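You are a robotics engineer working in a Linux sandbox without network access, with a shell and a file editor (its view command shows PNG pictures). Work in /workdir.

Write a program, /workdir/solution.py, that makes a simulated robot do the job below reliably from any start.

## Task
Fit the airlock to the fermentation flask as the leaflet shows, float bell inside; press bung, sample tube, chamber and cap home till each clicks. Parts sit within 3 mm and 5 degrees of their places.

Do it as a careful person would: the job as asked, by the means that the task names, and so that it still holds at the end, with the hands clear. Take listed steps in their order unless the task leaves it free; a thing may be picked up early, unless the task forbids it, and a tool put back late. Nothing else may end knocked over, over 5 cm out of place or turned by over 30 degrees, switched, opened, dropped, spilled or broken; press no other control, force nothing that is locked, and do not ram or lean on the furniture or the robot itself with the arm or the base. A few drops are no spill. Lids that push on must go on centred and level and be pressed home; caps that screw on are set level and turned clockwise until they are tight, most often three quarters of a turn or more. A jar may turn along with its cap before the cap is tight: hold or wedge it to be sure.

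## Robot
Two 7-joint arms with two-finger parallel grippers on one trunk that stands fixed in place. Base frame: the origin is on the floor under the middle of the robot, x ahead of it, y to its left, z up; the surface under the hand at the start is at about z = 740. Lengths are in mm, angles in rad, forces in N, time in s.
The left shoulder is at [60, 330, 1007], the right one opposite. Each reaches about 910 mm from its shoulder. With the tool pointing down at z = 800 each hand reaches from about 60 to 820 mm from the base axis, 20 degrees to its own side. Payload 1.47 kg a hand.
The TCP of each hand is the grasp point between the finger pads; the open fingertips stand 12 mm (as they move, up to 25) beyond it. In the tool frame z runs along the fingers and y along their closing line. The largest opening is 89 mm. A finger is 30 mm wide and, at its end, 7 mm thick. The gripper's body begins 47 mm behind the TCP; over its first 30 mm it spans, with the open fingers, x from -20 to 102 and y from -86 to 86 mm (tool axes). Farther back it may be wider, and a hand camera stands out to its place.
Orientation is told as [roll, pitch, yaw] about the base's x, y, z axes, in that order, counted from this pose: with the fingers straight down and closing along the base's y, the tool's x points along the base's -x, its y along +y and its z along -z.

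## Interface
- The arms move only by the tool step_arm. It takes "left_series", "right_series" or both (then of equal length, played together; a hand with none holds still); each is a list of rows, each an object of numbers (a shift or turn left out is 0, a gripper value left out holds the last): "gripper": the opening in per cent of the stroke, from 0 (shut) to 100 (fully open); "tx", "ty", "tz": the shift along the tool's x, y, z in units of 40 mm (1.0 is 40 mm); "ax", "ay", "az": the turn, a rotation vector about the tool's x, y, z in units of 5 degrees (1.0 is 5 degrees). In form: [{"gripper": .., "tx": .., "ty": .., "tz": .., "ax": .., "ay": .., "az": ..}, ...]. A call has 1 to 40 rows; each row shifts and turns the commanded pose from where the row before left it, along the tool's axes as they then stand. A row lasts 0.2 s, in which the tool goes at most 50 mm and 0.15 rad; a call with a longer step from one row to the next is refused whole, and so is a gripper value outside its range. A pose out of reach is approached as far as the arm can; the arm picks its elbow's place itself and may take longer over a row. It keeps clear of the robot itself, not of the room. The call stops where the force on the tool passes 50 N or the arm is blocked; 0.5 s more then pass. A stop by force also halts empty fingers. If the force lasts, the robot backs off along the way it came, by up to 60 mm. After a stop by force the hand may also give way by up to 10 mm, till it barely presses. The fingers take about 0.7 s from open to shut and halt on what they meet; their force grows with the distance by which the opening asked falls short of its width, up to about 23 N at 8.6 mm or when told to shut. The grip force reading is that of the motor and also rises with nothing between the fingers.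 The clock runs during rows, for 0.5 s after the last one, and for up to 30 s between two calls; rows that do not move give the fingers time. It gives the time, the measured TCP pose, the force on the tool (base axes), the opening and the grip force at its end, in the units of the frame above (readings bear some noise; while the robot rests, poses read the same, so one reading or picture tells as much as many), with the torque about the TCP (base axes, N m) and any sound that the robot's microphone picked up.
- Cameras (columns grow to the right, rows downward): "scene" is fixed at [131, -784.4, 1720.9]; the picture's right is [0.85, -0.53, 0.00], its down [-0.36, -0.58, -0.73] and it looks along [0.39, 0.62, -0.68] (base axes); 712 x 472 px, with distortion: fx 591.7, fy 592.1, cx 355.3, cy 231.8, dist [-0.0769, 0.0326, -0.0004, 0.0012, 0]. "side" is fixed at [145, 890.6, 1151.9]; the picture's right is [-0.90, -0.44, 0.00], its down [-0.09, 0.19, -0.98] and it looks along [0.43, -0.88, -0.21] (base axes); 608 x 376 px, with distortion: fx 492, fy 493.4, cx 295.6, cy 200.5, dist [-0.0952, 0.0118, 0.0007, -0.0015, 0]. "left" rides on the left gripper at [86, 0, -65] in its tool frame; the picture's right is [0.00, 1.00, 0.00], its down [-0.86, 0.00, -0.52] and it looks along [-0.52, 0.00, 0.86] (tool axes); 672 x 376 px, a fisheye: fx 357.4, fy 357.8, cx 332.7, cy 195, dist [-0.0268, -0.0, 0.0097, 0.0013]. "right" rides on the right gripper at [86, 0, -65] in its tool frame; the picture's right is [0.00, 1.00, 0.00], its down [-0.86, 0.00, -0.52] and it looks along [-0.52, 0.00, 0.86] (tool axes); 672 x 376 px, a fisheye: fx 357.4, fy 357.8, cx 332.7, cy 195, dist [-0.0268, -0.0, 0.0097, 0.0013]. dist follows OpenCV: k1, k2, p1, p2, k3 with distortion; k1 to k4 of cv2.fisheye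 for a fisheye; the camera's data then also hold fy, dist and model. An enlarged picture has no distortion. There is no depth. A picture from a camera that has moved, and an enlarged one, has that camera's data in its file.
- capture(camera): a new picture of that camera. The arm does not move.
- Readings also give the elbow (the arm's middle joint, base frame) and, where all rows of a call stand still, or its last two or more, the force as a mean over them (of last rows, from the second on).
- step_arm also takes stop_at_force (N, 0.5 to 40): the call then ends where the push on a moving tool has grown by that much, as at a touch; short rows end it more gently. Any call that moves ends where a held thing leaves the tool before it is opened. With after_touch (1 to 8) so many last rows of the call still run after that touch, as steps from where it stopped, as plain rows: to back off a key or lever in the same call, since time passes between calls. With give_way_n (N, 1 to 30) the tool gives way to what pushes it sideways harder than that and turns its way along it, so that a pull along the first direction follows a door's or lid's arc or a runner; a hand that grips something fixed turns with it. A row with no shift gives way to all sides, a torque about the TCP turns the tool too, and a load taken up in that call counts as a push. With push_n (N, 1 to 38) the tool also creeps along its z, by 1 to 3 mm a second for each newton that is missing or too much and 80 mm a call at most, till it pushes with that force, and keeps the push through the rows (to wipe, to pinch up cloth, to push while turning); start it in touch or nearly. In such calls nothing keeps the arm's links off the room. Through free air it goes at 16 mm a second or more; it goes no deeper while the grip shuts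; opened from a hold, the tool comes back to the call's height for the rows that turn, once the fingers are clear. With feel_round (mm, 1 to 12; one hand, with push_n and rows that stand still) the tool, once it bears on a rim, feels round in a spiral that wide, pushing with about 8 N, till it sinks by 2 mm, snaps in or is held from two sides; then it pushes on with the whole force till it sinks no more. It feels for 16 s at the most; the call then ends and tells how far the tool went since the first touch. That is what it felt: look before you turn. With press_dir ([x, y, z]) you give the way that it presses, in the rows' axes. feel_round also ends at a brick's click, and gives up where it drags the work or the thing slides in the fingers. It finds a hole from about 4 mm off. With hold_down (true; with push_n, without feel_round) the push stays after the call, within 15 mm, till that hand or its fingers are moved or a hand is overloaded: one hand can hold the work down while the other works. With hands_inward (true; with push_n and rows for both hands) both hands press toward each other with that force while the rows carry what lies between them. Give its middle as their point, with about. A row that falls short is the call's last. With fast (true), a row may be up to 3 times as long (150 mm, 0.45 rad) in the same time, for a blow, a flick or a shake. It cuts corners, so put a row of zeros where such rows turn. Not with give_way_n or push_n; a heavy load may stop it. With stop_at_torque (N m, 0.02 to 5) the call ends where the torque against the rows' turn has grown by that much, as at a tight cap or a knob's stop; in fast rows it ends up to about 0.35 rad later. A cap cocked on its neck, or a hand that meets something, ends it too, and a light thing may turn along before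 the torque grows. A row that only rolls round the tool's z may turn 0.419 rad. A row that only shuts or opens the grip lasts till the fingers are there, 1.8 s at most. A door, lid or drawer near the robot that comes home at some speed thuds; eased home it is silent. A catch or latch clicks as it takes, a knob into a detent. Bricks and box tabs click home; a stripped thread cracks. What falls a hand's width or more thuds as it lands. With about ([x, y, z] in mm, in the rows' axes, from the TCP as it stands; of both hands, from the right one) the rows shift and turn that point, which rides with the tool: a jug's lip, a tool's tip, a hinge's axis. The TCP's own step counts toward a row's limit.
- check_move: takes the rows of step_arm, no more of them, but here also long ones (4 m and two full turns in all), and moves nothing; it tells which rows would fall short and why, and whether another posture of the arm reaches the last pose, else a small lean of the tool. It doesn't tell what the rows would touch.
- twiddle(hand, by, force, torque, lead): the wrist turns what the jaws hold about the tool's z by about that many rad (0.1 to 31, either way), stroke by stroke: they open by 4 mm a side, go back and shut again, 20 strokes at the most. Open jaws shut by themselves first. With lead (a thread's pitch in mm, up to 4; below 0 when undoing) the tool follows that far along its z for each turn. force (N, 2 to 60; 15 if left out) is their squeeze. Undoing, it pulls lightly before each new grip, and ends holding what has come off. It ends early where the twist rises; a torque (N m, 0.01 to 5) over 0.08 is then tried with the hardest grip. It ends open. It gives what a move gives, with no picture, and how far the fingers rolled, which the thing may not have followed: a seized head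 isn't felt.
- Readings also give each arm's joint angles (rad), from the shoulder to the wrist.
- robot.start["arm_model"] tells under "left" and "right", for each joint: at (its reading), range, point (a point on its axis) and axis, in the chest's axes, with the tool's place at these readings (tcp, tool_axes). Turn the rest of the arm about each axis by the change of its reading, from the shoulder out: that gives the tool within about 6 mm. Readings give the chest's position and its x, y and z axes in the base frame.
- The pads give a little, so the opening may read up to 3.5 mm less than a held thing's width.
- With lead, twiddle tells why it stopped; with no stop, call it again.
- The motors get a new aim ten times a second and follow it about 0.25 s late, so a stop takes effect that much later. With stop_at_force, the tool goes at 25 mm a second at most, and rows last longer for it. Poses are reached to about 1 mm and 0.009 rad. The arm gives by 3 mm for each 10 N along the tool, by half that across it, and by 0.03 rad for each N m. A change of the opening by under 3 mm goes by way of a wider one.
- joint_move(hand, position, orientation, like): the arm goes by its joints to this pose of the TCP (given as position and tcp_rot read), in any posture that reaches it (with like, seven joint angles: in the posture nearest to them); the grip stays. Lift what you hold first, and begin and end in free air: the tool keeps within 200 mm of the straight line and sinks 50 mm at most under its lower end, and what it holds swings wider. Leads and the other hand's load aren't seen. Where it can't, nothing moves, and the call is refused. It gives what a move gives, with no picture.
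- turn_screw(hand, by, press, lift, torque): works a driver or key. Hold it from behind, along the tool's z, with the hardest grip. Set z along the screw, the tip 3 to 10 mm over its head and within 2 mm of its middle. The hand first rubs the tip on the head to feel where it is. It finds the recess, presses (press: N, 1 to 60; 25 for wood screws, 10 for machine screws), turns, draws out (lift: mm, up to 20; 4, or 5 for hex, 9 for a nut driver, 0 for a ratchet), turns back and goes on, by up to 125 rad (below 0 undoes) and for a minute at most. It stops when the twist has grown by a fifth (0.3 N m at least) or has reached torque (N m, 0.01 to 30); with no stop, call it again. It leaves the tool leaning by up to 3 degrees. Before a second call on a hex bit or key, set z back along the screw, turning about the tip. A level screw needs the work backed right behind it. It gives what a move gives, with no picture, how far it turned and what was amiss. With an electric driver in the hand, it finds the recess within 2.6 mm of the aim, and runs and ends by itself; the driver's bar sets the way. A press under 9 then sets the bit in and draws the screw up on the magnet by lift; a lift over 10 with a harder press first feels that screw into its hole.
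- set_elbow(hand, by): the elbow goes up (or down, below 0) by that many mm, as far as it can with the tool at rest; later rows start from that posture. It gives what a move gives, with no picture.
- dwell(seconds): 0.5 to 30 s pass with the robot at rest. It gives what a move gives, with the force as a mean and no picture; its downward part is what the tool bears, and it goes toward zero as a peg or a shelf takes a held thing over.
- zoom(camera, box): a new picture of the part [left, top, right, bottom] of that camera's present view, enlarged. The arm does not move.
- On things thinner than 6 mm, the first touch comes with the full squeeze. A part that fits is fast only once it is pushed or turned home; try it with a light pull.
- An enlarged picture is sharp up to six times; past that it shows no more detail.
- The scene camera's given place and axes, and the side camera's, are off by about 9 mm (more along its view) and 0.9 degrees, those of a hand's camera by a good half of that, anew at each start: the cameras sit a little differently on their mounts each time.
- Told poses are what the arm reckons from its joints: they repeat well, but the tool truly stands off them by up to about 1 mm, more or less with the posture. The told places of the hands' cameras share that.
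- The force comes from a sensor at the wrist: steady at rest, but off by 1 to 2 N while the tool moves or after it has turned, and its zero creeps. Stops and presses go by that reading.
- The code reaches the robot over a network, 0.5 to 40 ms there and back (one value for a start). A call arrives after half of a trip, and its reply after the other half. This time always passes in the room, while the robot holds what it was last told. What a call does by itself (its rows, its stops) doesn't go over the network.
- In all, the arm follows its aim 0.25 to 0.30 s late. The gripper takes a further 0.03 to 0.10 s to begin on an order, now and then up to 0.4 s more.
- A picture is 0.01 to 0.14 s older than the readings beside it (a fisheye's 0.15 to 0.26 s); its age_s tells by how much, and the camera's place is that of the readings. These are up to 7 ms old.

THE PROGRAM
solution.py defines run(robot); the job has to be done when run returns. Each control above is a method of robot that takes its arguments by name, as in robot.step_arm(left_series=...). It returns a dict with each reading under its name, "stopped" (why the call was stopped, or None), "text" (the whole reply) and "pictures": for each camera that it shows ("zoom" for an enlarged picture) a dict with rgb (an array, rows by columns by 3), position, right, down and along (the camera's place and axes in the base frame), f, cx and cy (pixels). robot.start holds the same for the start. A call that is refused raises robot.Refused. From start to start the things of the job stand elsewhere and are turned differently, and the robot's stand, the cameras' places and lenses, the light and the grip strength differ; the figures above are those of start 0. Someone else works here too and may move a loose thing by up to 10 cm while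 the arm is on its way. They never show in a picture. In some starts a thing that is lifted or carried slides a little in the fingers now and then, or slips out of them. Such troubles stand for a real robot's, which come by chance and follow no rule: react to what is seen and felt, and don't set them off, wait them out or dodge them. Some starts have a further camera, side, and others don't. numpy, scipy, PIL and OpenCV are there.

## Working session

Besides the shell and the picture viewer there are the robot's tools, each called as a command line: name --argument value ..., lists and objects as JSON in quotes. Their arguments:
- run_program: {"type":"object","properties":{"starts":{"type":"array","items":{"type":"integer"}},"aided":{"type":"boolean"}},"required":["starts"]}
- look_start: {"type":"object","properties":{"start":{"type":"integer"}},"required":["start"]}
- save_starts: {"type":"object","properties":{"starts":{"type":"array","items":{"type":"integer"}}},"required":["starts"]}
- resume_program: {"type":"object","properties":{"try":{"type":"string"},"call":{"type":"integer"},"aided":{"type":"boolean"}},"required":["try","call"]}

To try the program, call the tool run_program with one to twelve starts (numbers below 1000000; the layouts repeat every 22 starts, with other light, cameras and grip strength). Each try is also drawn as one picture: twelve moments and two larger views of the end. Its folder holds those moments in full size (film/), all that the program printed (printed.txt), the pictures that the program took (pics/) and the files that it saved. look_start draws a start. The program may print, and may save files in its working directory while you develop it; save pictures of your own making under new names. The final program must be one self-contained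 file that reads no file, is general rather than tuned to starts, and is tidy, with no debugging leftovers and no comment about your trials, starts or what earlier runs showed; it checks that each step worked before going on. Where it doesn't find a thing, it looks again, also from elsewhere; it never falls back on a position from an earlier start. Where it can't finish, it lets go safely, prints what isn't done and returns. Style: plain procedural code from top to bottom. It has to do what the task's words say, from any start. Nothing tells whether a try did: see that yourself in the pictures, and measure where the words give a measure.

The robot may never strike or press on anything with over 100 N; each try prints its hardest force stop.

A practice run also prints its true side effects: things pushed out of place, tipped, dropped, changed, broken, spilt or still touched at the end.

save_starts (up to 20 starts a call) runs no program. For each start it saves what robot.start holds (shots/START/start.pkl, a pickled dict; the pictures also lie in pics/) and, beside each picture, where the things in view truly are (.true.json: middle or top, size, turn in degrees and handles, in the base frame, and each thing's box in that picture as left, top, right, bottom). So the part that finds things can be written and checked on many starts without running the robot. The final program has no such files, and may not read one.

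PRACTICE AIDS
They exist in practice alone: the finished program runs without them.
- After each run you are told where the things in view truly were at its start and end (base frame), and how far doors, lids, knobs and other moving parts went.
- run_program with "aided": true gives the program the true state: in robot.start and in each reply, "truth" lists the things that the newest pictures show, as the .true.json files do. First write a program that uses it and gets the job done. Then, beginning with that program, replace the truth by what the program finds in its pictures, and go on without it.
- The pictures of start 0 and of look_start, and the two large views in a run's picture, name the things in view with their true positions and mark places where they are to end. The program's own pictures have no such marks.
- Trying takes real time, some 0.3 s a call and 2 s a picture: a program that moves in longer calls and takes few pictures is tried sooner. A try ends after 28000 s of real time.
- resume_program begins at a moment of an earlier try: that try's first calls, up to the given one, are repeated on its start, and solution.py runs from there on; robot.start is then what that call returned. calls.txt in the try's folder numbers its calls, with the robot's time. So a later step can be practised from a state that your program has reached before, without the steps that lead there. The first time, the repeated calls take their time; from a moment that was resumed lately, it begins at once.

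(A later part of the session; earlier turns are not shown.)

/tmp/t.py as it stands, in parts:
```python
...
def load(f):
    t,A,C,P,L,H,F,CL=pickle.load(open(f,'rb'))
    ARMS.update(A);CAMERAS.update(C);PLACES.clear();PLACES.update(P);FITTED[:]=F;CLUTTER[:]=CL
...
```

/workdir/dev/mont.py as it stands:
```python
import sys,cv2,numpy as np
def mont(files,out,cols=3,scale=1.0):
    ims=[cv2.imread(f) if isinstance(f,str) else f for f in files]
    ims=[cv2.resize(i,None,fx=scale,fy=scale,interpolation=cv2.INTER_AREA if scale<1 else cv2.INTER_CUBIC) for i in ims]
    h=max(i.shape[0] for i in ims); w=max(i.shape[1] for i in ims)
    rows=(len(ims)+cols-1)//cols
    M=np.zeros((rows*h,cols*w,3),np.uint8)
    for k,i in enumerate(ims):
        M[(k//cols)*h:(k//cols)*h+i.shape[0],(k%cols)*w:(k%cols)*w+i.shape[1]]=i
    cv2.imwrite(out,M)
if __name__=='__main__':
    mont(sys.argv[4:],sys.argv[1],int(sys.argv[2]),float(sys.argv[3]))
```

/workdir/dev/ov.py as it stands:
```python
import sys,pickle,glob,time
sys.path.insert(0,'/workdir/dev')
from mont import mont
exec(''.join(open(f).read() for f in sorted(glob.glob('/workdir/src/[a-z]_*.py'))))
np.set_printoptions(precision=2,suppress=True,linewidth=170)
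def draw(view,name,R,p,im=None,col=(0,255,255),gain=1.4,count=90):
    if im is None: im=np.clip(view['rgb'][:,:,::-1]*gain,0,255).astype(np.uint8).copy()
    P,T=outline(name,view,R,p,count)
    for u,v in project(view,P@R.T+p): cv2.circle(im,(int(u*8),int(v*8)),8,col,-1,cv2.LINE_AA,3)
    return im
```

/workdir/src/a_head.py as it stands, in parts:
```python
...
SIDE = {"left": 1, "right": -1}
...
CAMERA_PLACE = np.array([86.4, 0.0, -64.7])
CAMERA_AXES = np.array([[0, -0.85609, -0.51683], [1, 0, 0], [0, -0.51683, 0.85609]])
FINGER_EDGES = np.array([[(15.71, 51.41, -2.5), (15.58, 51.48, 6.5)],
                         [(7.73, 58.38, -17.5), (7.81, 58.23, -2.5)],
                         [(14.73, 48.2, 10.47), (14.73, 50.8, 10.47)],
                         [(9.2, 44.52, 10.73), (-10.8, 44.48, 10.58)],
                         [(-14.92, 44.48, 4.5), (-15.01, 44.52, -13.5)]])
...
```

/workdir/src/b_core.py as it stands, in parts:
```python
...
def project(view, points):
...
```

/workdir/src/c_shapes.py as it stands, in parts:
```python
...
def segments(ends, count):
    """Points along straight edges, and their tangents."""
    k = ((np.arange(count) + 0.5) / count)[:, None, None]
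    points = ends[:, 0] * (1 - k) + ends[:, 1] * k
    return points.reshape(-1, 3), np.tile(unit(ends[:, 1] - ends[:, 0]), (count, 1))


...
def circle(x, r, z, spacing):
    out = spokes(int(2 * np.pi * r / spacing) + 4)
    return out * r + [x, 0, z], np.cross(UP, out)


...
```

```bash
cd /workdir && cat > dev/cal.py <<'EOF'
exec(open('/workdir/dev/ov.py').read())
import json
def cal_views(d,hand):
    zs=[]
    for f in sorted(glob.glob(d+'/pics/*_zoom.json')):
        j=json.load(open(f)); zs.append((f,j))
    out=[]
    for f,j in zs:
        if abs(j['f']/np.median([1])-0)>0 and j['position'][1]*SIDE[hand]>0 and len(out)<2 and (abs(j['cx']-336)>300):
            out.append((f,j))
    views=[]
    for side,(f,j) in zip((-1,1),out):
        views.append(dict(rgb=cv2.imread(f[:-4]+'png')[:,:,::-1].copy(),focal=np.full(2,j['f']),centre=np.array([j['cx'],j['cy']]),dist=None,eye=CAMERA_PLACE,axes=CAMERA_AXES,ends=FINGER_EDGES*[1,side,1],file=f))
    return views
if __name__=='__main__':
    ims=[]
    for d,hand in (('runs/021_start7','left'),('runs/021_start0','left')):
        cams=pickle.load(open(sorted(glob.glob(d+'/state*.pkl'))[0],'rb'))[2]
        for v in cal_views(d,hand):
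            print(v['file'],v['focal'],v['centre'])
            v.update(eye=cams[hand]['eye'],axes=cams[hand]['axes'])
            im=np.clip(v['rgb'][:,:,::-1]*2.2,0,255).astype(np.uint8).copy()
            for u,w in project(v,segments(v['ends'],16)[0]): cv2.circle(im,(int(u*8),int(w*8)),10,(0,255,255),-1,cv2.LINE_AA,3)
            ims.append(im)
    mont(ims,'dev/m.png',2,.9)
EOF
python3 dev/cal.py; cat runs/021_start7/pics/005_zoom.json | cut -c1-600
```

```text
runs/021_start7/pics/005_zoom.json [969.1 969.1] [959.8 -50.8]
runs/021_start7/pics/006_zoom.json [971. 971.] [-287.4  -51.3]
runs/021_start0/pics/005_zoom.json [969.1 969.1] [959.8 -50.8]
runs/021_start0/pics/006_zoom.json [971. 971.] [-287.4  -51.3]
{"position": [701.9, 201.5, 1199.1], "right": [0.0019, -1.0, -0.0011], "down": [-1.0, -0.0019, 0.0038], "along": [-0.0038, 0.0011, -1.0], "f": 969.1, "cx": 959.8, "cy": -50.8, "age_s": 0.223}
```

View /workdir/dev/m.png

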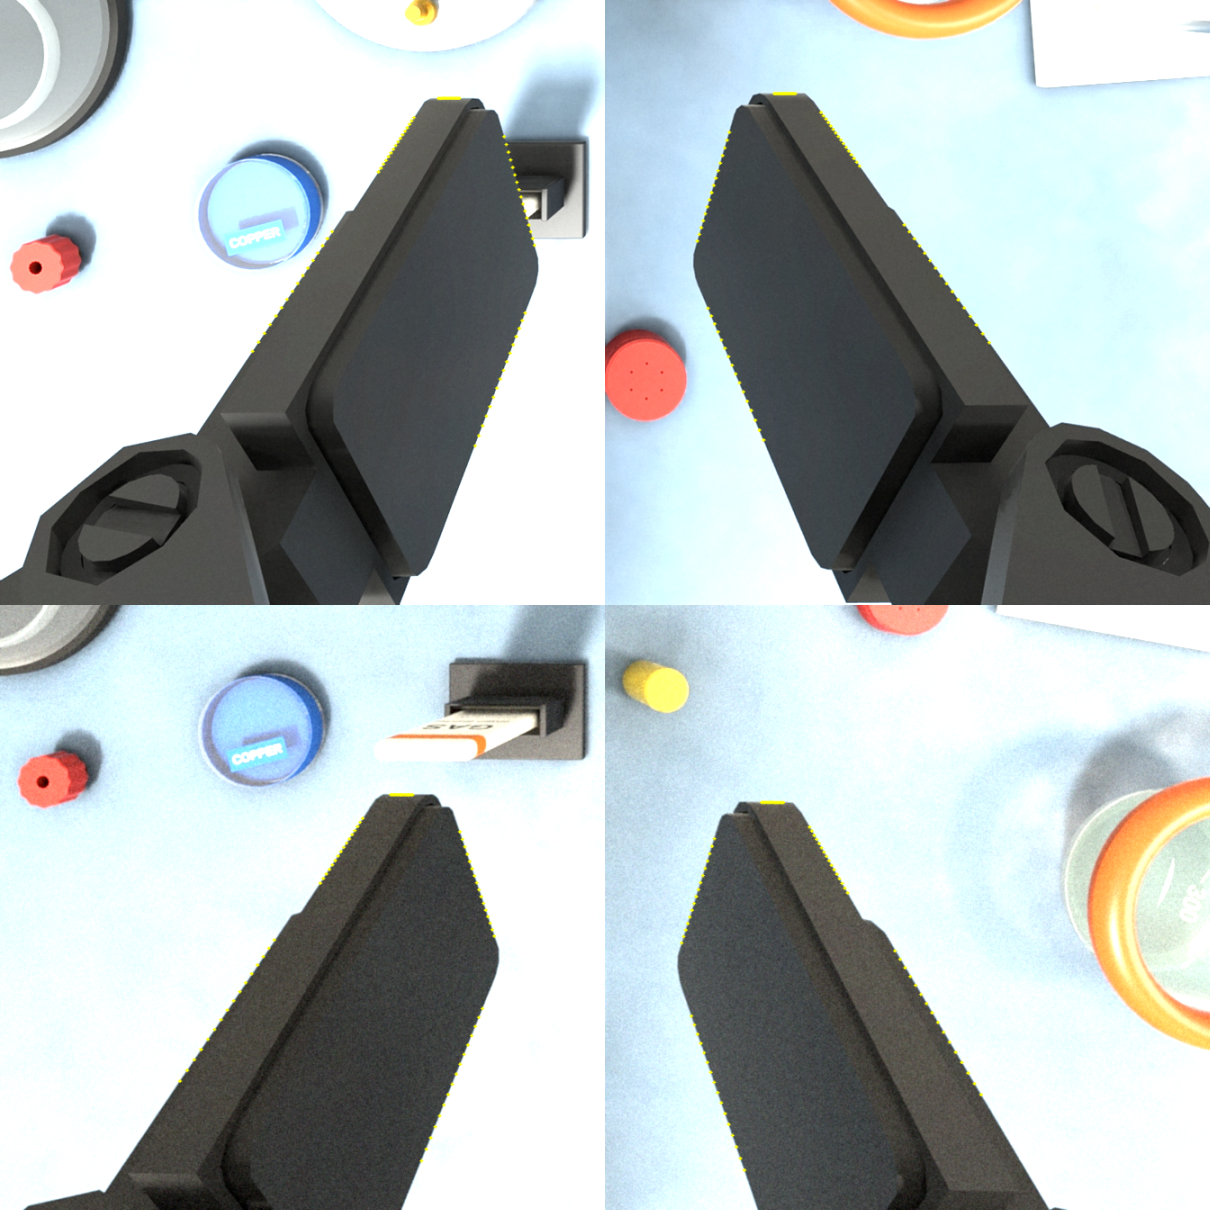

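```bash
cd /workdir && ls src dev && wc -l src/*.py && cat src/a_*.py src/b_*.py src/c_*.py
```

```text
dev:
ba.pkl
ba.py
build.sh
cal.py
col.py
drop.py
e1.py
e2.py
e3.py
e4.py
e5.py
e6.py
ed.py
fd.pkl
fing.py
fing2.py
hooks.py
lg.sh
lib0.py
m.png
m2.png
mont.py
ov.py
raw.py
rz.py
src_v1
summ.py
sv0.pkl
sv1.pkl
sv10.pkl
sv13.pkl
sv2.pkl
sv3.pkl
sv4.pkl
sv7.pkl
sv8.pkl
sv9.pkl
t.py

src:
a_head.py
b_core.py
c_shapes.py
d_robot.py
e_look.py
f_fit.py
g_plan.py
h_job.py
   99 src/a_head.py
  173 src/b_core.py
  153 src/c_shapes.py
  270 src/d_robot.py
   59 src/e_look.py
  226 src/f_fit.py
  244 src/g_plan.py
  296 src/h_job.py
 1520 total
"""Fits an airlock to a fermentation flask: bung, sample tube, chamber, float bell, cap.

The hand cameras find each thing by its colour and fit its outline to the edges in an enlarged
picture. A pose is (R, p) in the base frame, in mm. A thing's own frame lies in the middle of its
top, with z up along its axis.
"""
from contextlib import suppress
from functools import partial

import cv2
import numpy as np
from scipy import ndimage
from scipy.spatial import cKDTree
from scipy.spatial.transform import Rotation

HANDS = ("left", "right")
SIDE = {"left": 1, "right": -1}
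UP = np.array([0.0, 0.0, 1.0])
UPRIGHT = np.eye(3)
TABLE = 740.0
FAINT_EDGE = 0.012
IMPOSSIBLE = 1e3

# Round things as (radius, height) from the top down, and further circles as (x, radius, height).
PROFILE = {
    "flask": [(25.2, 0), (25.2, -40), (47, -112), (64.5, -117), (64.5, -125), (52, -165)],
    "bung": [(26, -0.6), (26, -16), (20.9, -16), (19.5, -32)],
    "tube": [(5.2, 0), (6.2, -1), (6.2, -22), (3, -22), (3, -143), (2, -144)],
    "chamber": [(17.5, 0), (17.5, -53), (6, -57), (6, -83), (8, -83), (8, -86), (5, -86),
                (3.5, -104)],
    "bell": [(9.5, 0), (10.5, -1), (10.5, -2.5), (10.5, -35)],
    "cap": [(20, 0), (21, -1), (21, -13)]}
CIRCLES = {
    "flask": [(0, 25.2, 0), (0, 22.4, 0)],
    "bung": [(-12.5, 4.7, 0), (-12.5, 3.2, -1.5), (10, 6.7, 0), (10, 5.2, -1.5),
             (-12.5, 3.2, -32), (10, 5.2, -32)],
    "chamber": [(0, 14.5, -1), (0, 3.5, -15), (0, 17.6, -30), (0, 17.6, -31.2), (0, 14.5, -51)]}
RING_RADIUS, RING_THICKNESS, RING_HEIGHT = 56.0, 8.5, -121.0
# The stand's bar, post and foot as opposite corners, and how far its holes lie from its middle.
STAND = np.array([[(-55.3, -16, -16), (55.3, 16, 0)], [(-4, -16, -130), (4, 16, -16)],
                  [(-60, -35, -135), (60, 35, -130)]])
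STAND_HOLE = 35.0

# The parts in the leaflet's order: what each sits on, how far off its axis and above its top.
SEAT = {"bung": ("flask", 0, 16), "tube": ("bung", -12.5, 22), "chamber": ("bung", 10, 86),
        "bell": ("chamber", 0, -12), "cap": ("chamber", 0, 4.5)}
# How far below its top a part may be gripped, and how far the fingers may reach at its seat.
GRIP = {"bung": (8, 12), "tube": (11,), "chamber": (20, 7, 45), "bell": (5, 17, 29),
        "cap": (5.5, 9)}
FINGER_ROOM = {"bung": 15, "tube": 19, "bell": 10}
# The tilts at which a part can rest on the table, in degrees from upright.
RESTS = {"bung": (0, 68, 90, 180), "tube": (88.5,), "chamber": (90, 75, 180),
         "bell": (0, 90, 180), "cap": (0, 90, 180)}
# How far the top of a part stands above the stand's bar while it hangs there.
HANGING = {"tube": 22, "chamber": 86}

TABLE_COLOUR = np.array([95, 118, 140]) / 255
# The range of hue and the least saturation of the coloured things.
HUES = {"cap": (-20, 9, 0.42), "flask": (9, 33, 0.42), "bell": (33, 70, 0.42),
        "tube": (95, 170, 0.33)}
LEAFLET_SLOPE = 1.6
GOOD_FIT = 0.45
ATTEMPTS = 12
PUSH = 70
THINGS = ("flask", "stand", "bung", "chamber", "tube", "bell", "cap")
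# Further places on the table to look down on, each with the way that the hand points.
LOOKOUTS = [(620, 0, 0), (600, -260, 30), (600, 260, -30), (440, 0, 0), (440, -280, 0),
            (440, 280, 0), (740, -200, 40), (740, 200, -40), (600, 480, 0), (600, 0, 60)]

# The hand camera's nominal place and axes, and edges of the open +y finger, in the tool frame.
CAMERA_PLACE = np.array([86.4, 0.0, -64.7])
CAMERA_AXES = np.array([[0, -0.85609, -0.51683], [1, 0, 0], [0, -0.51683, 0.85609]])
FINGER_EDGES = np.array([[(15.71, 51.41, -2.5), (15.58, 51.48, 6.5)],
                         [(7.73, 58.38, -17.5), (7.81, 58.23, -2.5)],
                         [(14.73, 48.2, 10.47), (14.73, 50.8, 10.47)],
                         [(9.2, 44.52, 10.73), (-10.8, 44.48, 10.58)],
                         [(-14.92, 44.48, 4.5), (-15.01, 44.52, -13.5)]])
STROKE = 89.0
# Balls that cover the forearm and the wrist. From the wrist's joint: mm toward the elbow,
# mm outward, share of the way to the hand, and the radius.
ARM_BALLS = np.array([(300, -10, 0, 55), (260, 65, 0, 48), (240, 0, 0, 50), (180, 0, 0, 50),
                      (150, 10, 0, 50), (120, 25, 0, 48), (90, 35, 0, 48), (60, 45, 0, 48),
                      (30, 45, 0, 48), (0, 42, 0, 48), (0, 0, 0, 48), (0, -42, 0, 52),
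                      (0, -45, 0.5, 52), (0, -30, 1, 55)])

READINGS = {}   # the robot's newest readings
SOUNDS = []     # what the microphone has picked up
ARMS = {}       # hand: its kinematic model
CAMERAS = {}    # hand: its camera's lens and true mount
PLACES = {}     # thing: its pose where it was last seen
LOST = set()    # things whose place is not known
HELD = {}       # hand: (thing, its pose in the tool frame)
FITTED = []     # the parts that sit home
CLUTTER = []    # points that fill whatever else stands on the table
SHUNNED = []    # tool axes with which a step went wrong


class Trouble(Exception):
    """A step did not work."""


# ---------------------------------------------------------------- geometry

def unit(v):
    return v / (np.linalg.norm(v, axis=-1, keepdims=True) + 1e-12)


def turn(rotvec):
    return cv2.Rodrigues(np.asarray(rotvec, float))[0]


def rotvec(R):
    return Rotation.from_matrix(R).as_rotvec()


def heading(degrees):
    return np.array([np.cos(np.radians(degrees)), np.sin(np.radians(degrees)), 0.0])


def yawed(degrees):
    return turn(np.radians(degrees) * UP)


def tilted(degrees):
    return turn([0, np.radians(degrees), 0])


def bearing(v):
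    return np.degrees(np.arctan2(v[1], v[0]))


def angle(a, b):
    return np.degrees(np.arccos(np.clip(unit(a) @ unit(b), -1, 1)))


def wrap(degrees):
    return (degrees + 180) % 360 - 180


def swing(a, b):
    """The least rotation that takes direction a to direction b."""
    axis = np.cross(a, b)
    if np.linalg.norm(axis) < 1e-6:
        axis = np.cross(a, [0.6, 0.8, 0.01])
    return turn(unit(axis) * np.radians(angle(a, b)))


def tool_axes(azimuth, tilt):
    """Fingers down and leaning out by tilt toward azimuth, camera on the far side."""
    out, c, s = heading(azimuth), np.cos(np.radians(tilt)), np.sin(np.radians(tilt))
    x, z = c * out + s * UP, s * out - c * UP
    return np.column_stack([x, np.cross(z, x), z])


def project(view, points):
    X = (points - view["eye"]) @ view["axes"]
    depth = np.maximum(X[..., 2], 1.0)
    scale = 1 / depth
    if view["dist"] is not None:
        r = np.hypot(X[..., 0], X[..., 1]) + 1e-9
        t = np.arctan2(r, X[..., 2])
        scale = t * np.polyval([*view["dist"][::-1], 1], np.minimum(t, 1.4) ** 2) / r
    return X[..., :2] * scale[..., None] * view["focal"] + view["centre"]


def sight(view, uv):
    """Unit directions of the rays through these pixels."""
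    xy = (np.asarray(uv, float) - view["centre"]) / view["focal"]
    if view["dist"] is not None:
        r = np.linalg.norm(xy, axis=-1, keepdims=True) + 1e-9
        t = r
        for _ in range(4):
            t = r / np.polyval([*view["dist"][::-1], 1], t ** 2)
        xy = xy * np.tan(t) / r
    return unit(np.concatenate([xy, np.ones_like(xy[..., :1])], -1)) @ view["axes"].T


def at_height(view, uv, z):
    ray = sight(view, uv)
    return view["eye"] + ray * (z - view["eye"][2]) / np.minimum(ray[..., 2:], -0.05)


def in_picture(view, uv, margin=2):
    h, w = view["rgb"].shape[:2]
    return ((uv[..., 0] > margin) & (uv[..., 0] < w - 1 - margin)
            & (uv[..., 1] > margin) & (uv[..., 1] < h - 1 - margin))


def sample(image, uv):
    uv = uv.astype(np.float32)
    flat = uv.reshape(-1, uv.shape[-2], 2)
    return cv2.remap(image, flat, None, cv2.INTER_LINEAR).reshape(uv.shape[:-1] + image.shape[2:])


# ------------------------------------------------------------ edge fitting

def edge_strength(view, uv, normal, blur):
    """Contrast across the expected edges, less the contrast along them."""
    if blur not in view:
        image = cv2.GaussianBlur(np.log(view["rgb"].astype(np.float32) + 25), (0, 0), blur)
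        view[blur] = [cv2.Sobel(image, -1, *d, scale=blur / 8) for d in ((1, 0), (0, 1))]
    gx, gy = (sample(g, uv) for g in view[blur])
    nx, ny = normal[..., :1], normal[..., 1:]
    across = np.linalg.norm(gx * nx + gy * ny, axis=-1)
    along = np.linalg.norm(gx * ny - gy * nx, axis=-1)
    return np.maximum(across - along, 0) * in_picture(view, uv)


def edges_in(view, points, tangents, R, p):
    uv = project(view, points @ R.T + p)
    along = unit(project(view, (points + 0.1 * tangents) @ R.T + p) - uv)
    return uv, along[:, ::-1] * [1, -1]


def edge_score(view, edges, R, p, blur, shifts=np.zeros((1, 3))):
    """How well (0 to 1) the picture bears out these edges, for each shift of the pose."""
    points, tangents = edges
    if len(points) < 8:
        return np.zeros(len(shifts))
    normal = edges_in(view, points, tangents, R, p)[1]
    strength = edge_strength(view, project(view, points @ R.T + p + shifts[:, None]), normal, blur)
    return (strength / (strength + FAINT_EDGE)).mean(axis=1)


def refine(views, outline, R, p, freedom, reaches=(10, 6, 4, 2.5, 2.5)):
    """Pull a body's pose onto the edges in the views.

    outline(view, R, p) gives edge points and their tangents in the body's frame. Each row
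    of freedom is a twist (shift, turn) that the pose may make, as large as its uncertainty.
    Returns the pose and the share of the outline that lies on an edge.
    """
    moved, share = np.zeros(len(freedom)), 0.0
    for reach in reaches:
        offsets = np.arange(-2 * reach, 2 * reach + 0.1, 0.5)
        slopes, misses, weights = [], [], []
        for view in views:
            points, tangents = outline(view, R, p)
            if len(points) < 8:
                continue
            uv, normal = edges_in(view, points, tangents, R, p)
            strength = edge_strength(view, uv[:, None] + offsets[:, None] * normal[:, None],
                                     normal[:, None], 1.3)
            mid = strength[:, 1:-1]
            peaks = np.sqrt(mid) * (mid >= strength[:, :-2]) * (mid > strength[:, 2:])
            k = (peaks * np.exp(-0.5 * (offsets[1:-1] / reach) ** 2)).argmax(axis=1) + 1
            a, b, c = (strength[np.arange(len(k)), k + d] for d in (-1, 0, 1))
            misses.append(offsets[k] + np.clip(0.25 * (c - a) / (2 * b - a - c + 1e-9), -0.5, 0.5))
            weights.append(b / (b + FAINT_EDGE))
            arm = points @ R.T
            nudged = p + arm + 1e-3 * (freedom[:, None, :3] + np.cross(freedom[:, None, 3:], arm))
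            slopes.append(1e3 * ((project(view, nudged) - uv) * normal).sum(-1).T)
        if not slopes:
            return R, p, 0.0
        J, miss, weight = np.vstack(slopes), np.concatenate(misses), np.concatenate(weights)
        step = np.zeros(len(freedom))
        for width in (1, 0.5, 0.3, 0.3):
            w = weight / (1 + ((miss - J @ step) / (width * reach)) ** 2) ** 2 / 4
            step = np.linalg.solve(J.T * w @ J + np.eye(len(step)), J.T * w @ miss - moved)
        moved += step
        R, p = turn(step @ freedom[:, 3:]) @ R, p + step @ freedom[:, :3]
        share = np.mean((np.abs(miss - J @ step) < 2) & (weight > 0.4))
    return R, p, share


def twists(shifts=(), turns=()):
    return np.array([[*s, 0, 0, 0] for s in shifts] + [[0, 0, 0, *np.radians(t)] for t in turns])


def lattice(a, b, count):
    """A square grid of shifts from -a to a and from -b to b."""
    k = np.linspace(-1, 1, count)
    return (k[:, None, None] * a + k[None, :, None] * b).reshape(-1, 3)


# ------------------------------------------------------------------ shapes

def spokes(count):
    a = np.linspace(0, 2 * np.pi, count, endpoint=False)
    return np.column_stack([np.cos(a), np.sin(a), 0 * a])


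def segments(ends, count):
    """Points along straight edges, and their tangents."""
    k = ((np.arange(count) + 0.5) / count)[:, None, None]
    points = ends[:, 0] * (1 - k) + ends[:, 1] * k
    return points.reshape(-1, 3), np.tile(unit(ends[:, 1] - ends[:, 0]), (count, 1))


def length_of(name):
    return -STAND[2, 0, 2] if name == "stand" else -PROFILE[name][-1][1]


def radius_of(name):
    return STAND[2, 1, 0] if name == "stand" else max(r for r, _ in PROFILE[name])


def middle_of(name, R, p):
    return p - R[:, 2] * length_of(name) / 2


def width_at(name, depth):
    radii, heights = np.transpose(PROFILE[name])
    return 2 * np.interp(depth, -heights, radii)


def rest_height(name, tilt):
    """The height of the middle of a thing's top when it touches the table at this tilt."""
    radii, heights = np.transpose(PROFILE[name])
    return TABLE + (radii * np.sin(np.radians(tilt)) - heights * np.cos(np.radians(tilt))).max()


def fingertip(opening):
    """How far the fingertips stand beyond the TCP."""
    return 25.3 - 54 * (1 - np.cos(np.arcsin(opening / 114.3 - 0.12)))


def finger_boxes(opening):
    y, tip = opening / 2, fingertip(opening)
    boxes = np.array([[(-16, y - 0.3, tip - 60), (16, y + 9, tip + 0.5)],
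                      [(-10, y, tip - 60), (10, y + 16, tip - 10)],
                      [(-14, y - 5, -75), (14, y + 30, tip - 40)]])
    return np.vstack([boxes, boxes * [1, -1, 1]])


def behind_boxes(boxes, eye, points):
    t = (boxes[:, :, None] - eye) / (points - eye + 1e-9)
    return (t.min(axis=1).max(axis=-1) < np.minimum(t.max(axis=1).min(axis=-1), 1) - 1e-3).any(0)


def behind(name, eye, points):
    """Which points the thing hides from the eye, all in the thing's frame."""
    if name == "stand":
        return behind_boxes(STAND, eye, points)
    hidden, ray = np.zeros(len(points), bool), points - eye + 1e-9
    nearest = -(ray[:, :2] @ eye[:2]) / (ray[:, :2] ** 2).sum(axis=1)
    for (r0, z0), (r1, z1) in zip(PROFILE[name], PROFILE[name][1:]):
        if z0 > z1:
            ends = (np.array([[z0 - 0.1], [z1 + 0.1]]) - eye[2]) / ray[:, 2]
            t0, t1 = np.clip(np.sort(ends, axis=0), 0, 1)
            passing = eye[:2] + np.clip(nearest, t0, t1)[:, None] * ray[:, :2]
            hidden |= (t1 > t0) & (np.linalg.norm(passing, axis=1) < min(r0, r1) - 0.1)
    return hidden


def circle(x, r, z, spacing):
    out = spokes(int(2 * np.pi * r / spacing) + 4)
    return out * r + [x, 0, z], np.cross(UP, out)


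def round_edges(name, eye, spacing):
    """The circles of a round thing and its flanks as the eye sees them."""
    profile = PROFILE[name]
    edges = [circle(0, r, z, spacing) for r, z in profile]
    for (r0, z0), (r1, z1) in zip(profile, profile[1:]):
        if z0 - z1 > 3:
            cosine = (r0 + (r1 - r0) / (z1 - z0) * (eye[2] - z0)) / (np.hypot(*eye[:2]) + 1e-9)
            for sign in (-1, 1) if abs(cosine) < 1 else ():
                out = heading(bearing(eye) + sign * np.degrees(np.arccos(cosine)))
                steep = np.hypot(*eye[:2]) / np.linalg.norm(eye - z1 * UP)
                edges.append(segments(np.array([[r0 * out + z0 * UP, r1 * out + z1 * UP]]),
                                      int((z0 - z1) * steep / spacing) + 1))
    return edges


def ring_edges(eye, spacing):
    out = spokes(int(2 * np.pi * RING_RADIUS / spacing))
    core = RING_RADIUS * out + RING_HEIGHT * UP
    a, b = ((eye - core) * out).sum(axis=1), eye[2] - RING_HEIGHT
    edges = []
    for sign in (-1, 1):
        t = np.arctan2(b, a) + sign * np.arccos(RING_THICKNESS / np.hypot(a, b))
        points = core + RING_THICKNESS * (np.cos(t)[:, None] * out + np.sin(t)[:, None] * UP)
        edges.append((points, np.cross(UP, out)))
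    return edges


def stand_edges(spacing):
    edges = []
    for box, along in ((STAND[0], 0), (STAND[0], 1), (STAND[1], 2), (STAND[2], 0), (STAND[2], 1)):
        corners = [(i, j, k) for i in (0, 1) for j in (0, 1) for k in (0, 1)]
        ends = [[box[c, range(3)] for c in corners if c[along] == end] for end in (0, 1)]
        edges.append(segments(np.stack(ends, 1), int(np.ptp(box[:, along]) / spacing)))
    return edges


def shown(view, name, points):
    """Which points of a thing lie in the picture, hidden neither by fingers nor by other things."""
    tool, tcp = view["tool"]
    seen = in_picture(view, project(view, points))
    seen &= ~behind_boxes(view["fingers"], (view["eye"] - tcp) @ tool, (points - tcp) @ tool)
    for other, (R, p) in view["things"].items():
        if other not in (name, "flask") and (name, other) != ("bell", "chamber"):
            seen &= ~behind(other, (view["eye"] - p) @ R, (points - p) @ R)
    return seen


def outline(name, view, R, p, count=60, holes=True):
    """The edges of a thing that show in a view, as points and tangents in its own frame."""
    eye, spacing = (view["eye"] - p) @ R, 2 * np.pi * radius_of(name) / count
    if name == "stand":
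        edges = stand_edges(spacing)
    else:
        edges = ring_edges(eye, spacing) if name == "flask" else round_edges(name, eye, spacing)
    solid = sum(len(points) for points, _ in edges) * (name != "flask")
    for x, r, z in CIRCLES.get(name, []):
        facing = (eye[2] > z) == (z > -length_of(name) / 2)
        if (facing or name == "chamber") and (holes or x == 0):
            edges.append(circle(x, r, z, spacing))
    points, tangents = (np.vstack(e) for e in zip(*edges))
    seen = shown(view, name, points @ R.T + p)
    seen[:solid] &= ~behind(name, eye, points[:solid])
    return points[seen], tangents[seen]


def skin(name, spacing=3.0):
    """Points all over a thing's surface, in its own frame."""
    if name == "stand":
        grids = [np.meshgrid(*(np.linspace(a, b, int((b - a) / spacing) + 2) for a, b in box.T))
                 for box in STAND]
        return np.vstack([np.stack(grid, -1).reshape(-1, 3) for grid in grids])
    profile, points = np.array([(0, 0)] + PROFILE[name] + [(0, -length_of(name))], float), []
    for a, b in zip(profile, profile[1:]):
        for r, z in np.linspace(a, b, int(np.linalg.norm(b - a) / spacing) + 2):
            points.append(spokes(int(2 * np.pi * r / spacing) + 1) * r + z * UP)
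    return np.vstack(points)
```

```bash
cd /workdir && cat src/d_*.py src/e_*.py
```

```text
# --------------------------------------------------------------- kinematics

def load_robot(start):
    READINGS.update(start)
    chest, axes = np.array(start["chest position"]), np.array(start["chest axes"])
    for hand in HANDS:
        model, lens = start["arm_model"][hand], start["pictures"][hand]
        ARMS[hand] = dict(
            at=np.array(model["at"]), range=np.array(model["range"]),
            point=model["point"] @ axes + chest, axis=unit(model["axis"] @ axes),
            tcp=model["tcp"] @ axes + chest,
            tool=Rotation.from_matrix((model["tool_axes"] @ axes).T).as_matrix())
        CAMERAS[hand] = dict(eye=CAMERA_PLACE, axes=CAMERA_AXES, rgb=lens["rgb"], balance=1 / 255,
                             focal=np.array([lens["f"], lens["fy"]]), dist=np.array(lens["dist"]),
                             centre=np.array([lens["cx"], lens["cy"]]))


def arm_frames(hand, q):
    """Tool axes, TCP, joint places and joint axes for a batch of postures."""
    arm, points, axes = ARMS[hand], [], []
    R, t = np.tile(np.eye(3), (len(q), 1, 1)), np.zeros((len(q), 3))
    for point, axis, change in zip(arm["point"], arm["axis"], (q - arm["at"]).T):
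        points.append(R @ point + t)
        axes.append(R @ axis)
        R = R @ Rotation.from_rotvec(change[:, None] * axis).as_matrix()
        t = points[-1] - R @ point
    return R @ arm["tool"], R @ arm["tcp"] + t, np.stack(points, 1), np.stack(axes, 1)


def postures(hand, R, p, seed=None):
    """Joint angles for a batch of tool poses, and whether each pose is reached."""
    arm = ARMS[hand]
    q = np.tile([0, 0.2, 0, 1.5, 0, 0.9, 0] if seed is None else seed, (len(p), 1))
    if seed is None:
        out = (p - 200 * R[:, :, 2] - arm["point"][0]).T
        q[:, 0] = arm["axis"][0, 2] * np.arctan2(out[1], out[0])
        tool, _, _, axes = arm_frames(hand, q)
        q[:, 6] = np.arctan2((np.cross(tool[:, :, 1], R[:, :, 1]) * axes[:, 6]).sum(axis=1),
                             (tool[:, :, 1] * R[:, :, 1]).sum(axis=1))
    ease = np.array([1, 1, 0.3, 1, 1, 1, 1])
    for _ in range(25):
        tool, tcp, points, axes = arm_frames(hand, q)
        miss = np.hstack([(p - tcp) / 300, rotvec(R @ tool.transpose(0, 2, 1))])
        J = np.dstack([np.cross(axes, tcp[:, None] - points) / 300, axes]) * ease[:, None]
        gain = np.linalg.solve(J.transpose(0, 2, 1) @ J + 1e-3 * np.eye(6), miss[..., None])
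        step = (J @ gain)[..., 0] * ease
        step /= np.maximum(np.abs(step).max(axis=1, keepdims=True) / 0.4, 1)
        q = np.clip(q + step, arm["range"][:, 0] + 0.1, arm["range"][:, 1] - 0.1)
    return q, np.linalg.norm(miss, axis=1) < 3e-3


def strain(q):
    """A cost for postures near the arm's limits, its full stretch or its wrist's dead point."""
    return (np.maximum(0.9 - q[..., 3], 0) * 4 + np.maximum(q[..., 3] - 2.7, 0) * 4
            + np.maximum(0.4 - q[..., 5], 0) * 4 + 0.2 * q[..., 4] ** 2 + 0.05 * q[..., 6] ** 2
            + np.maximum(np.abs(q[..., 6]) - 2.4, 0) * 4)


# ---------------------------------------------------------------- clearance

def obstacles(*without):
    clouds = [skin(name) @ R.T + p for name, (R, p) in PLACES.items() if name not in without]
    return cKDTree(np.vstack(clouds + CLUTTER + [np.zeros((1, 3))]))


def hand_balls(opening):
    """Balls (x, y, z, radius) that cover the fingers, and balls that cover the rest of the hand."""
    y, tip = opening / 2, fingertip(opening)
    fingers = [(x, y + 3.5, tip - back, 3.5) for x in (-12, -4, 4, 12) for back in (3, 11, 20)]
    fingers += [(x, y + 7, tip - back, 9) for x in (-7, 7) for back in (22, 36)]
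    body = [(0, y + 12, tip - 50, 17), (0, 35 + 0.39 * opening, -67, 19), (0, 28, -72, 29),
            (0, 20, -105, 38), (0, 14, -140, 44), (0, 0, -180, 50), (0, 0, -225, 52),
            (-46, 0, -96, 26), (-46, 0, -120, 26), (94, 0, -78, 26), (60, 0, -100, 14)]
    return [np.vstack([balls, np.multiply(balls, [1, -1, 1, 1])]) for balls in (fingers, body)]


def load_balls(name, R, p):
    depth = np.linspace(0, length_of(name), 12)
    return np.column_stack([p - depth[:, None] * R[:, 2], np.maximum(width_at(name, depth) / 2, 8)])


def gap(tree, centres, radii, floor=TABLE):
    free = tree.query(centres, distance_upper_bound=160, eps=0.05)[0]
    return (np.minimum(free, centres[..., 2] - floor) - radii).min(axis=-1)


def hand_gaps(R, p, opening, tree, load=None):
    """For each tool pose, the room round the fingers with their load and round the hand."""
    fingers, body = hand_balls(opening)
    if load is not None:
        fingers = np.vstack([fingers, load_balls(*load)])
    return [gap(tree, balls[:, :3] @ R.transpose(0, 2, 1) + p[:, None], balls[:, 3], floor)
            for balls, floor in ((fingers, TABLE), (body, TABLE - 13))]


def clearances(hand, q, opening, tree, load=None):
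    """For each posture, the room round the fingers with their load and round the rest of the arm."""
    R, p, joints, axes = arm_frames(hand, q)
    fingers, body = hand_gaps(R, p, opening, tree, load)
    wrist = joints[:, 5]
    back = axes[:, 4] * np.sign((axes[:, 4] * (joints[:, 3] - wrist)).sum(axis=1, keepdims=True))
    ways = np.stack([back, SIDE[hand] * axes[:, 5], p - 247 * R[:, :, 2] - wrist], axis=1)
    arm = gap(tree, wrist[:, None] + ARM_BALLS[:, :3] @ ways, ARM_BALLS[:, 3] + 10)
    return fingers, np.minimum(body, arm)


# ------------------------------------------------------------------- motion

def act(robot, control, **arguments):
    reply = getattr(robot, control)(**arguments)
    READINGS.update(reply)
    SOUNDS.append(str(reply.get("heard")))
    return reply


def tool_pose(hand):
    R = Rotation.from_euler("xyz", READINGS[hand + "_tcp_rot"]).as_matrix() * [-1, 1, -1]
    return R, np.array(READINGS[hand + "_position"], float)


def force_on(hand):
    return np.array(READINGS[hand + "_wrist_force"], float)


def held_pose(hand):
    (tool, tcp), (_, R, p) = tool_pose(hand), HELD[hand]
    return tool @ R, tool @ p + tcp


def lose_load(hand):
    """Note that the held part has fallen, somewhere under the hand."""
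    if hand in HELD:
        name = HELD.pop(hand)[0]
        PLACES[name] = tilted(90), np.r_[tool_pose(hand)[1][:2], TABLE]
        LOST.add(name)


def follow(robot, hand, poses, guard=None):
    """Play the steps from each pose to the next. Returns whether the guard felt a touch."""
    rows = []
    for (R0, p0), (R1, p1) in zip(poses, poses[1:]):
        row = np.r_[(p1 - p0) @ R0 / 40, np.degrees(rotvec(R0.T @ R1)) / 5]
        rows.append(dict(zip(("tx", "ty", "tz", "ax", "ay", "az"), row.tolist())))
    options = dict(stop_at_force=guard) if guard else {}
    rows += [] if guard else [{}]
    for k in range(0, len(rows), 40):
        stopped = act(robot, "step_arm", **{hand + "_series": rows[k:k + 40]}, **options)["stopped"]
        if stopped and "as was asked" in stopped:
            return True
        if stopped:
            if "left the tool" in stopped:
                lose_load(hand)
            raise Trouble(stopped)
    return False


def move(robot, hand, R, p, pace=25, guard=None):
    """Go straight to a pose, by pace mm a row."""
    R0, p0 = tool_pose(hand)
    spin = rotvec(R @ R0.T)
    count = int(max(np.linalg.norm(p - p0) / pace, np.linalg.norm(spin) / 0.1)) + 1
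    poses = [(turn(k * spin) @ R0, p0 + k * (p - p0)) for k in np.linspace(0, 1, count + 1)]
    return follow(robot, hand, poses, guard)


def shift(robot, hand, by, pace=25, guard=None):
    R, p = tool_pose(hand)
    return move(robot, hand, R, p + by, pace, guard)


def settle(robot, hand, R, p, within=0.6):
    """Take up what is left of the way to a pose close by."""
    for _ in range(4):
        now, at = tool_pose(hand)
        if np.linalg.norm(at - p) < within and np.linalg.norm(rotvec(R @ now.T)) < within / 100:
            return
        if np.linalg.norm(at - p) > 25:
            break
        move(robot, hand, R, p)
    if np.linalg.norm(tool_pose(hand)[1] - p) > 2 + within:
        raise Trouble("the arm does not reach its aim")


def set_fingers(robot, hand, opening):
    act(robot, "step_arm", **{hand + "_series": [dict(gripper=min(100 * opening / STROKE, 100))]})


def change_posture(robot, hand, R, p):
    q = postures(hand, R[None], p[None])[0][0]
    orientation = Rotation.from_matrix(R * [-1, 1, -1]).as_euler("xyz")
    stopped = act(robot, "joint_move", hand=hand, position=p.tolist(),
                  orientation=orientation.tolist(), like=q.tolist())["stopped"]
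    if stopped:
        raise Trouble(stopped)


def ways_up(hand, R, p):
    """Postures at a pose and at places above it, some drawn in toward the shoulder."""
    inward = unit((ARMS[hand]["point"][0] - p) * [1, 1, 0])
    offsets = [(0, 0), (50, 0), (110, 0), (180, 0), (260, 0), (340, 0), (60, 70), (150, 70),
               (250, 110), (350, 150)]
    places = np.array([p + rise * UP + pull * inward for rise, pull in offsets])
    seed = postures(hand, R[None], p[None])[0][0]
    q, reached = postures(hand, np.tile(R, (len(places), 1, 1)), places, seed)
    if not reached[0]:
        raise Trouble("a pose is out of reach")
    return q[reached & (places[:, 2] < max(1230, p[2] + 1))]


def leg_costs(hand, starts, ends, tree, least):
    """The cost of going by the joints from each of starts to each of ends."""
    k = np.linspace(0, 1, 14 if len(starts) > 1 and len(ends) > 1 else 8)[:, None]
    q = starts[:, None, None] * (1 - k) + ends[None, :, None] * k
    flat, shape = q.reshape(-1, 7), q.shape[:3]
    room = np.minimum(*clearances(hand, flat, READINGS[hand + "_opening"], tree, HELD.get(hand)))
    steps = np.linalg.norm(np.diff(arm_frames(hand, flat)[1].reshape(*shape, 3), axis=2), axis=-1)
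    crowding = (np.maximum(90 - room, 0) / 25) ** 2 + strain(flat)
    blocked = (room < least).reshape(shape).any(axis=2)
    return (steps.sum(axis=2) + 20) * (1 + crowding.reshape(shape).mean(axis=2)) + 1e6 * blocked


def sweep(robot, hand, corners):
    """Take the tool along the way that it goes when the joints turn from posture to posture."""
    q = np.vstack([np.linspace(a, b, 60) for a, b in zip(corners, corners[1:])])
    axes, places = arm_frames(hand, q)[:2]
    turns = np.linalg.norm(rotvec(axes[1:] @ axes[:-1].transpose(0, 2, 1)), axis=1)
    rows = np.cumsum(np.r_[0, np.maximum(np.linalg.norm(np.diff(places, axis=0), axis=1) / 35,
                                         turns / 0.11)])
    pace = np.minimum(np.arange(int(rows[-1]) + 3) + 1, 3)
    marks = np.cumsum(np.r_[0, np.minimum(pace, pace[::-1])])
    q = np.column_stack([np.interp(marks / marks[-1] * rows[-1], rows, joint) for joint in q.T])
    follow(robot, hand, list(zip(*arm_frames(hand, q)[:2])))


def travel(robot, hand, R, p):
    """Go to a pose through free air, up and over whatever stands in the way."""
    tree, starts, ends = obstacles(), ways_up(hand, *tool_pose(hand)), ways_up(hand, R, p)
    room = clearances(hand, np.array([starts[0], ends[0]]), READINGS[hand + "_opening"], tree,
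                      HELD.get(hand))
    least = np.minimum(np.minimum(*room) - 3, 25)
    cost = (leg_costs(hand, starts[:1], starts, tree, least[0]).T
            + leg_costs(hand, starts, ends, tree, least.min())
            + leg_costs(hand, ends, ends[:1], tree, least[1]).T)
    if cost.min() >= 1e6:
        raise Trouble("there is no free way for the arm")
    i, j = np.unravel_index(cost.argmin(), cost.shape)
    sweep(robot, hand, [starts[0], starts[i], ends[j]])
    drifted = postures(hand, R[None], p[None], READINGS[hand + "_joint angles"])[0]
    if clearances(hand, drifted, 0, tree)[1][0] < min(room[1][1] - 5, 30):
        with suppress(robot.Refused):
            change_posture(robot, hand, *tool_pose(hand))
    if j > 0:
        sweep(robot, hand, [ends[j], ends[0]])
    settle(robot, hand, R, p, within=2)


def park_pose(hand):
    return tool_axes(45 * SIDE[hand], 10), np.array([340, 590 * SIDE[hand], 1150.0])


def park(robot, hand):
    if np.linalg.norm(tool_pose(hand)[1] - park_pose(hand)[1]) > 30:
        travel(robot, hand, *park_pose(hand))


def reach(robot, hand, R, p):
    park(robot, HANDS[hand == "left"])
    travel(robot, hand, R, p)


# ------------------------------------------------------------------ cameras

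def viewpoint(hand, tool, tcp, load, opening):
    """Where a hand's camera looks at this pose of the tool, and what may hide things from it."""
    camera = CAMERAS[hand]
    things = {name: pose for name, pose in PLACES.items() if name not in LOST}
    if load:
        things[load[0]] = tool @ load[1], tool @ load[2] + tcp
    return dict(camera, eye=tool @ camera["eye"] + tcp, axes=tool @ camera["axes"], things=things,
                tool=(tool, tcp), fingers=finger_boxes(opening))


def present_view(hand):
    return viewpoint(hand, *tool_pose(hand), HELD.get(hand), READINGS[hand + "_opening"])


def take_picture(robot, hand, box=None):
    """A hand camera's view with its picture, whole or of this box."""
    if box is not None:
        picture = act(robot, "zoom", camera=hand, box=[int(v) for v in box])["pictures"]["zoom"]
        return dict(present_view(hand), rgb=picture["rgb"], focal=np.full(2, picture["f"]),
                    centre=np.array([picture["cx"], picture["cy"]]), dist=None)
    rgb = act(robot, "capture", camera=hand)["pictures"][hand]["rgb"]
    bluish = rgb[(rgb[..., 2] > 1.12 * rgb[..., 0] + 2) & (rgb[..., 2] > 50)]
    if len(bluish) > rgb.size / 15:
        CAMERAS[hand]["balance"] = TABLE_COLOUR / np.median(bluish, axis=0)
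    return dict(present_view(hand), rgb=rgb)


def close_up(robot, hand, points, margin):
    """An enlarged view of these points and of margin mm round them."""
    view = present_view(hand)
    size = np.array(view["rgb"].shape[1::-1])
    uv = np.clip(project(view, points), 0, size)
    pad = margin * view["focal"][0] / np.linalg.norm(points - view["eye"], axis=1)[:, None]
    low, high = (uv - pad).min(axis=0), (uv + pad).max(axis=0)
    half = np.clip((high - low).max() / 2, 56, size[1] / 2)
    middle = np.clip((low + high) / 2, half, size - half)
    return take_picture(robot, hand, np.r_[middle - half, middle + half])


def calibrate_camera(robot, hand):
    """Find how the camera sits on its mount from where it sees the open fingers."""
    views = []
    for side, box in ((-1, (80, 226, 230, 376)), (1, (435, 226, 585, 376))):
        views.append(dict(take_picture(robot, hand, box), eye=CAMERA_PLACE, axes=CAMERA_AXES,
                          ends=FINGER_EDGES * [1, side, 1]))
    right, down, along = CAMERA_AXES.T
    shifts = np.vstack([lattice(14 * right, 14 * down, 29) + d * along for d in range(-24, 25, 3)])
    scores = sum(edge_score(view, segments(view["ends"], 5), UPRIGHT, np.zeros(3), 5, shifts)
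                 for view in views)
    R, p, share = refine(views, lambda view, R, p: segments(view["ends"], 16), UPRIGHT,
                         shifts[scores.argmax()], twists(5 * np.eye(3), np.eye(3)),
                         (14, 10, 6, 4, 2.5, 2.5, 2.5))
    if share > 0.75:
        CAMERAS[hand].update(eye=(CAMERA_PLACE - p) @ R, axes=R.T @ CAMERA_AXES)
    return share > 0.75
```

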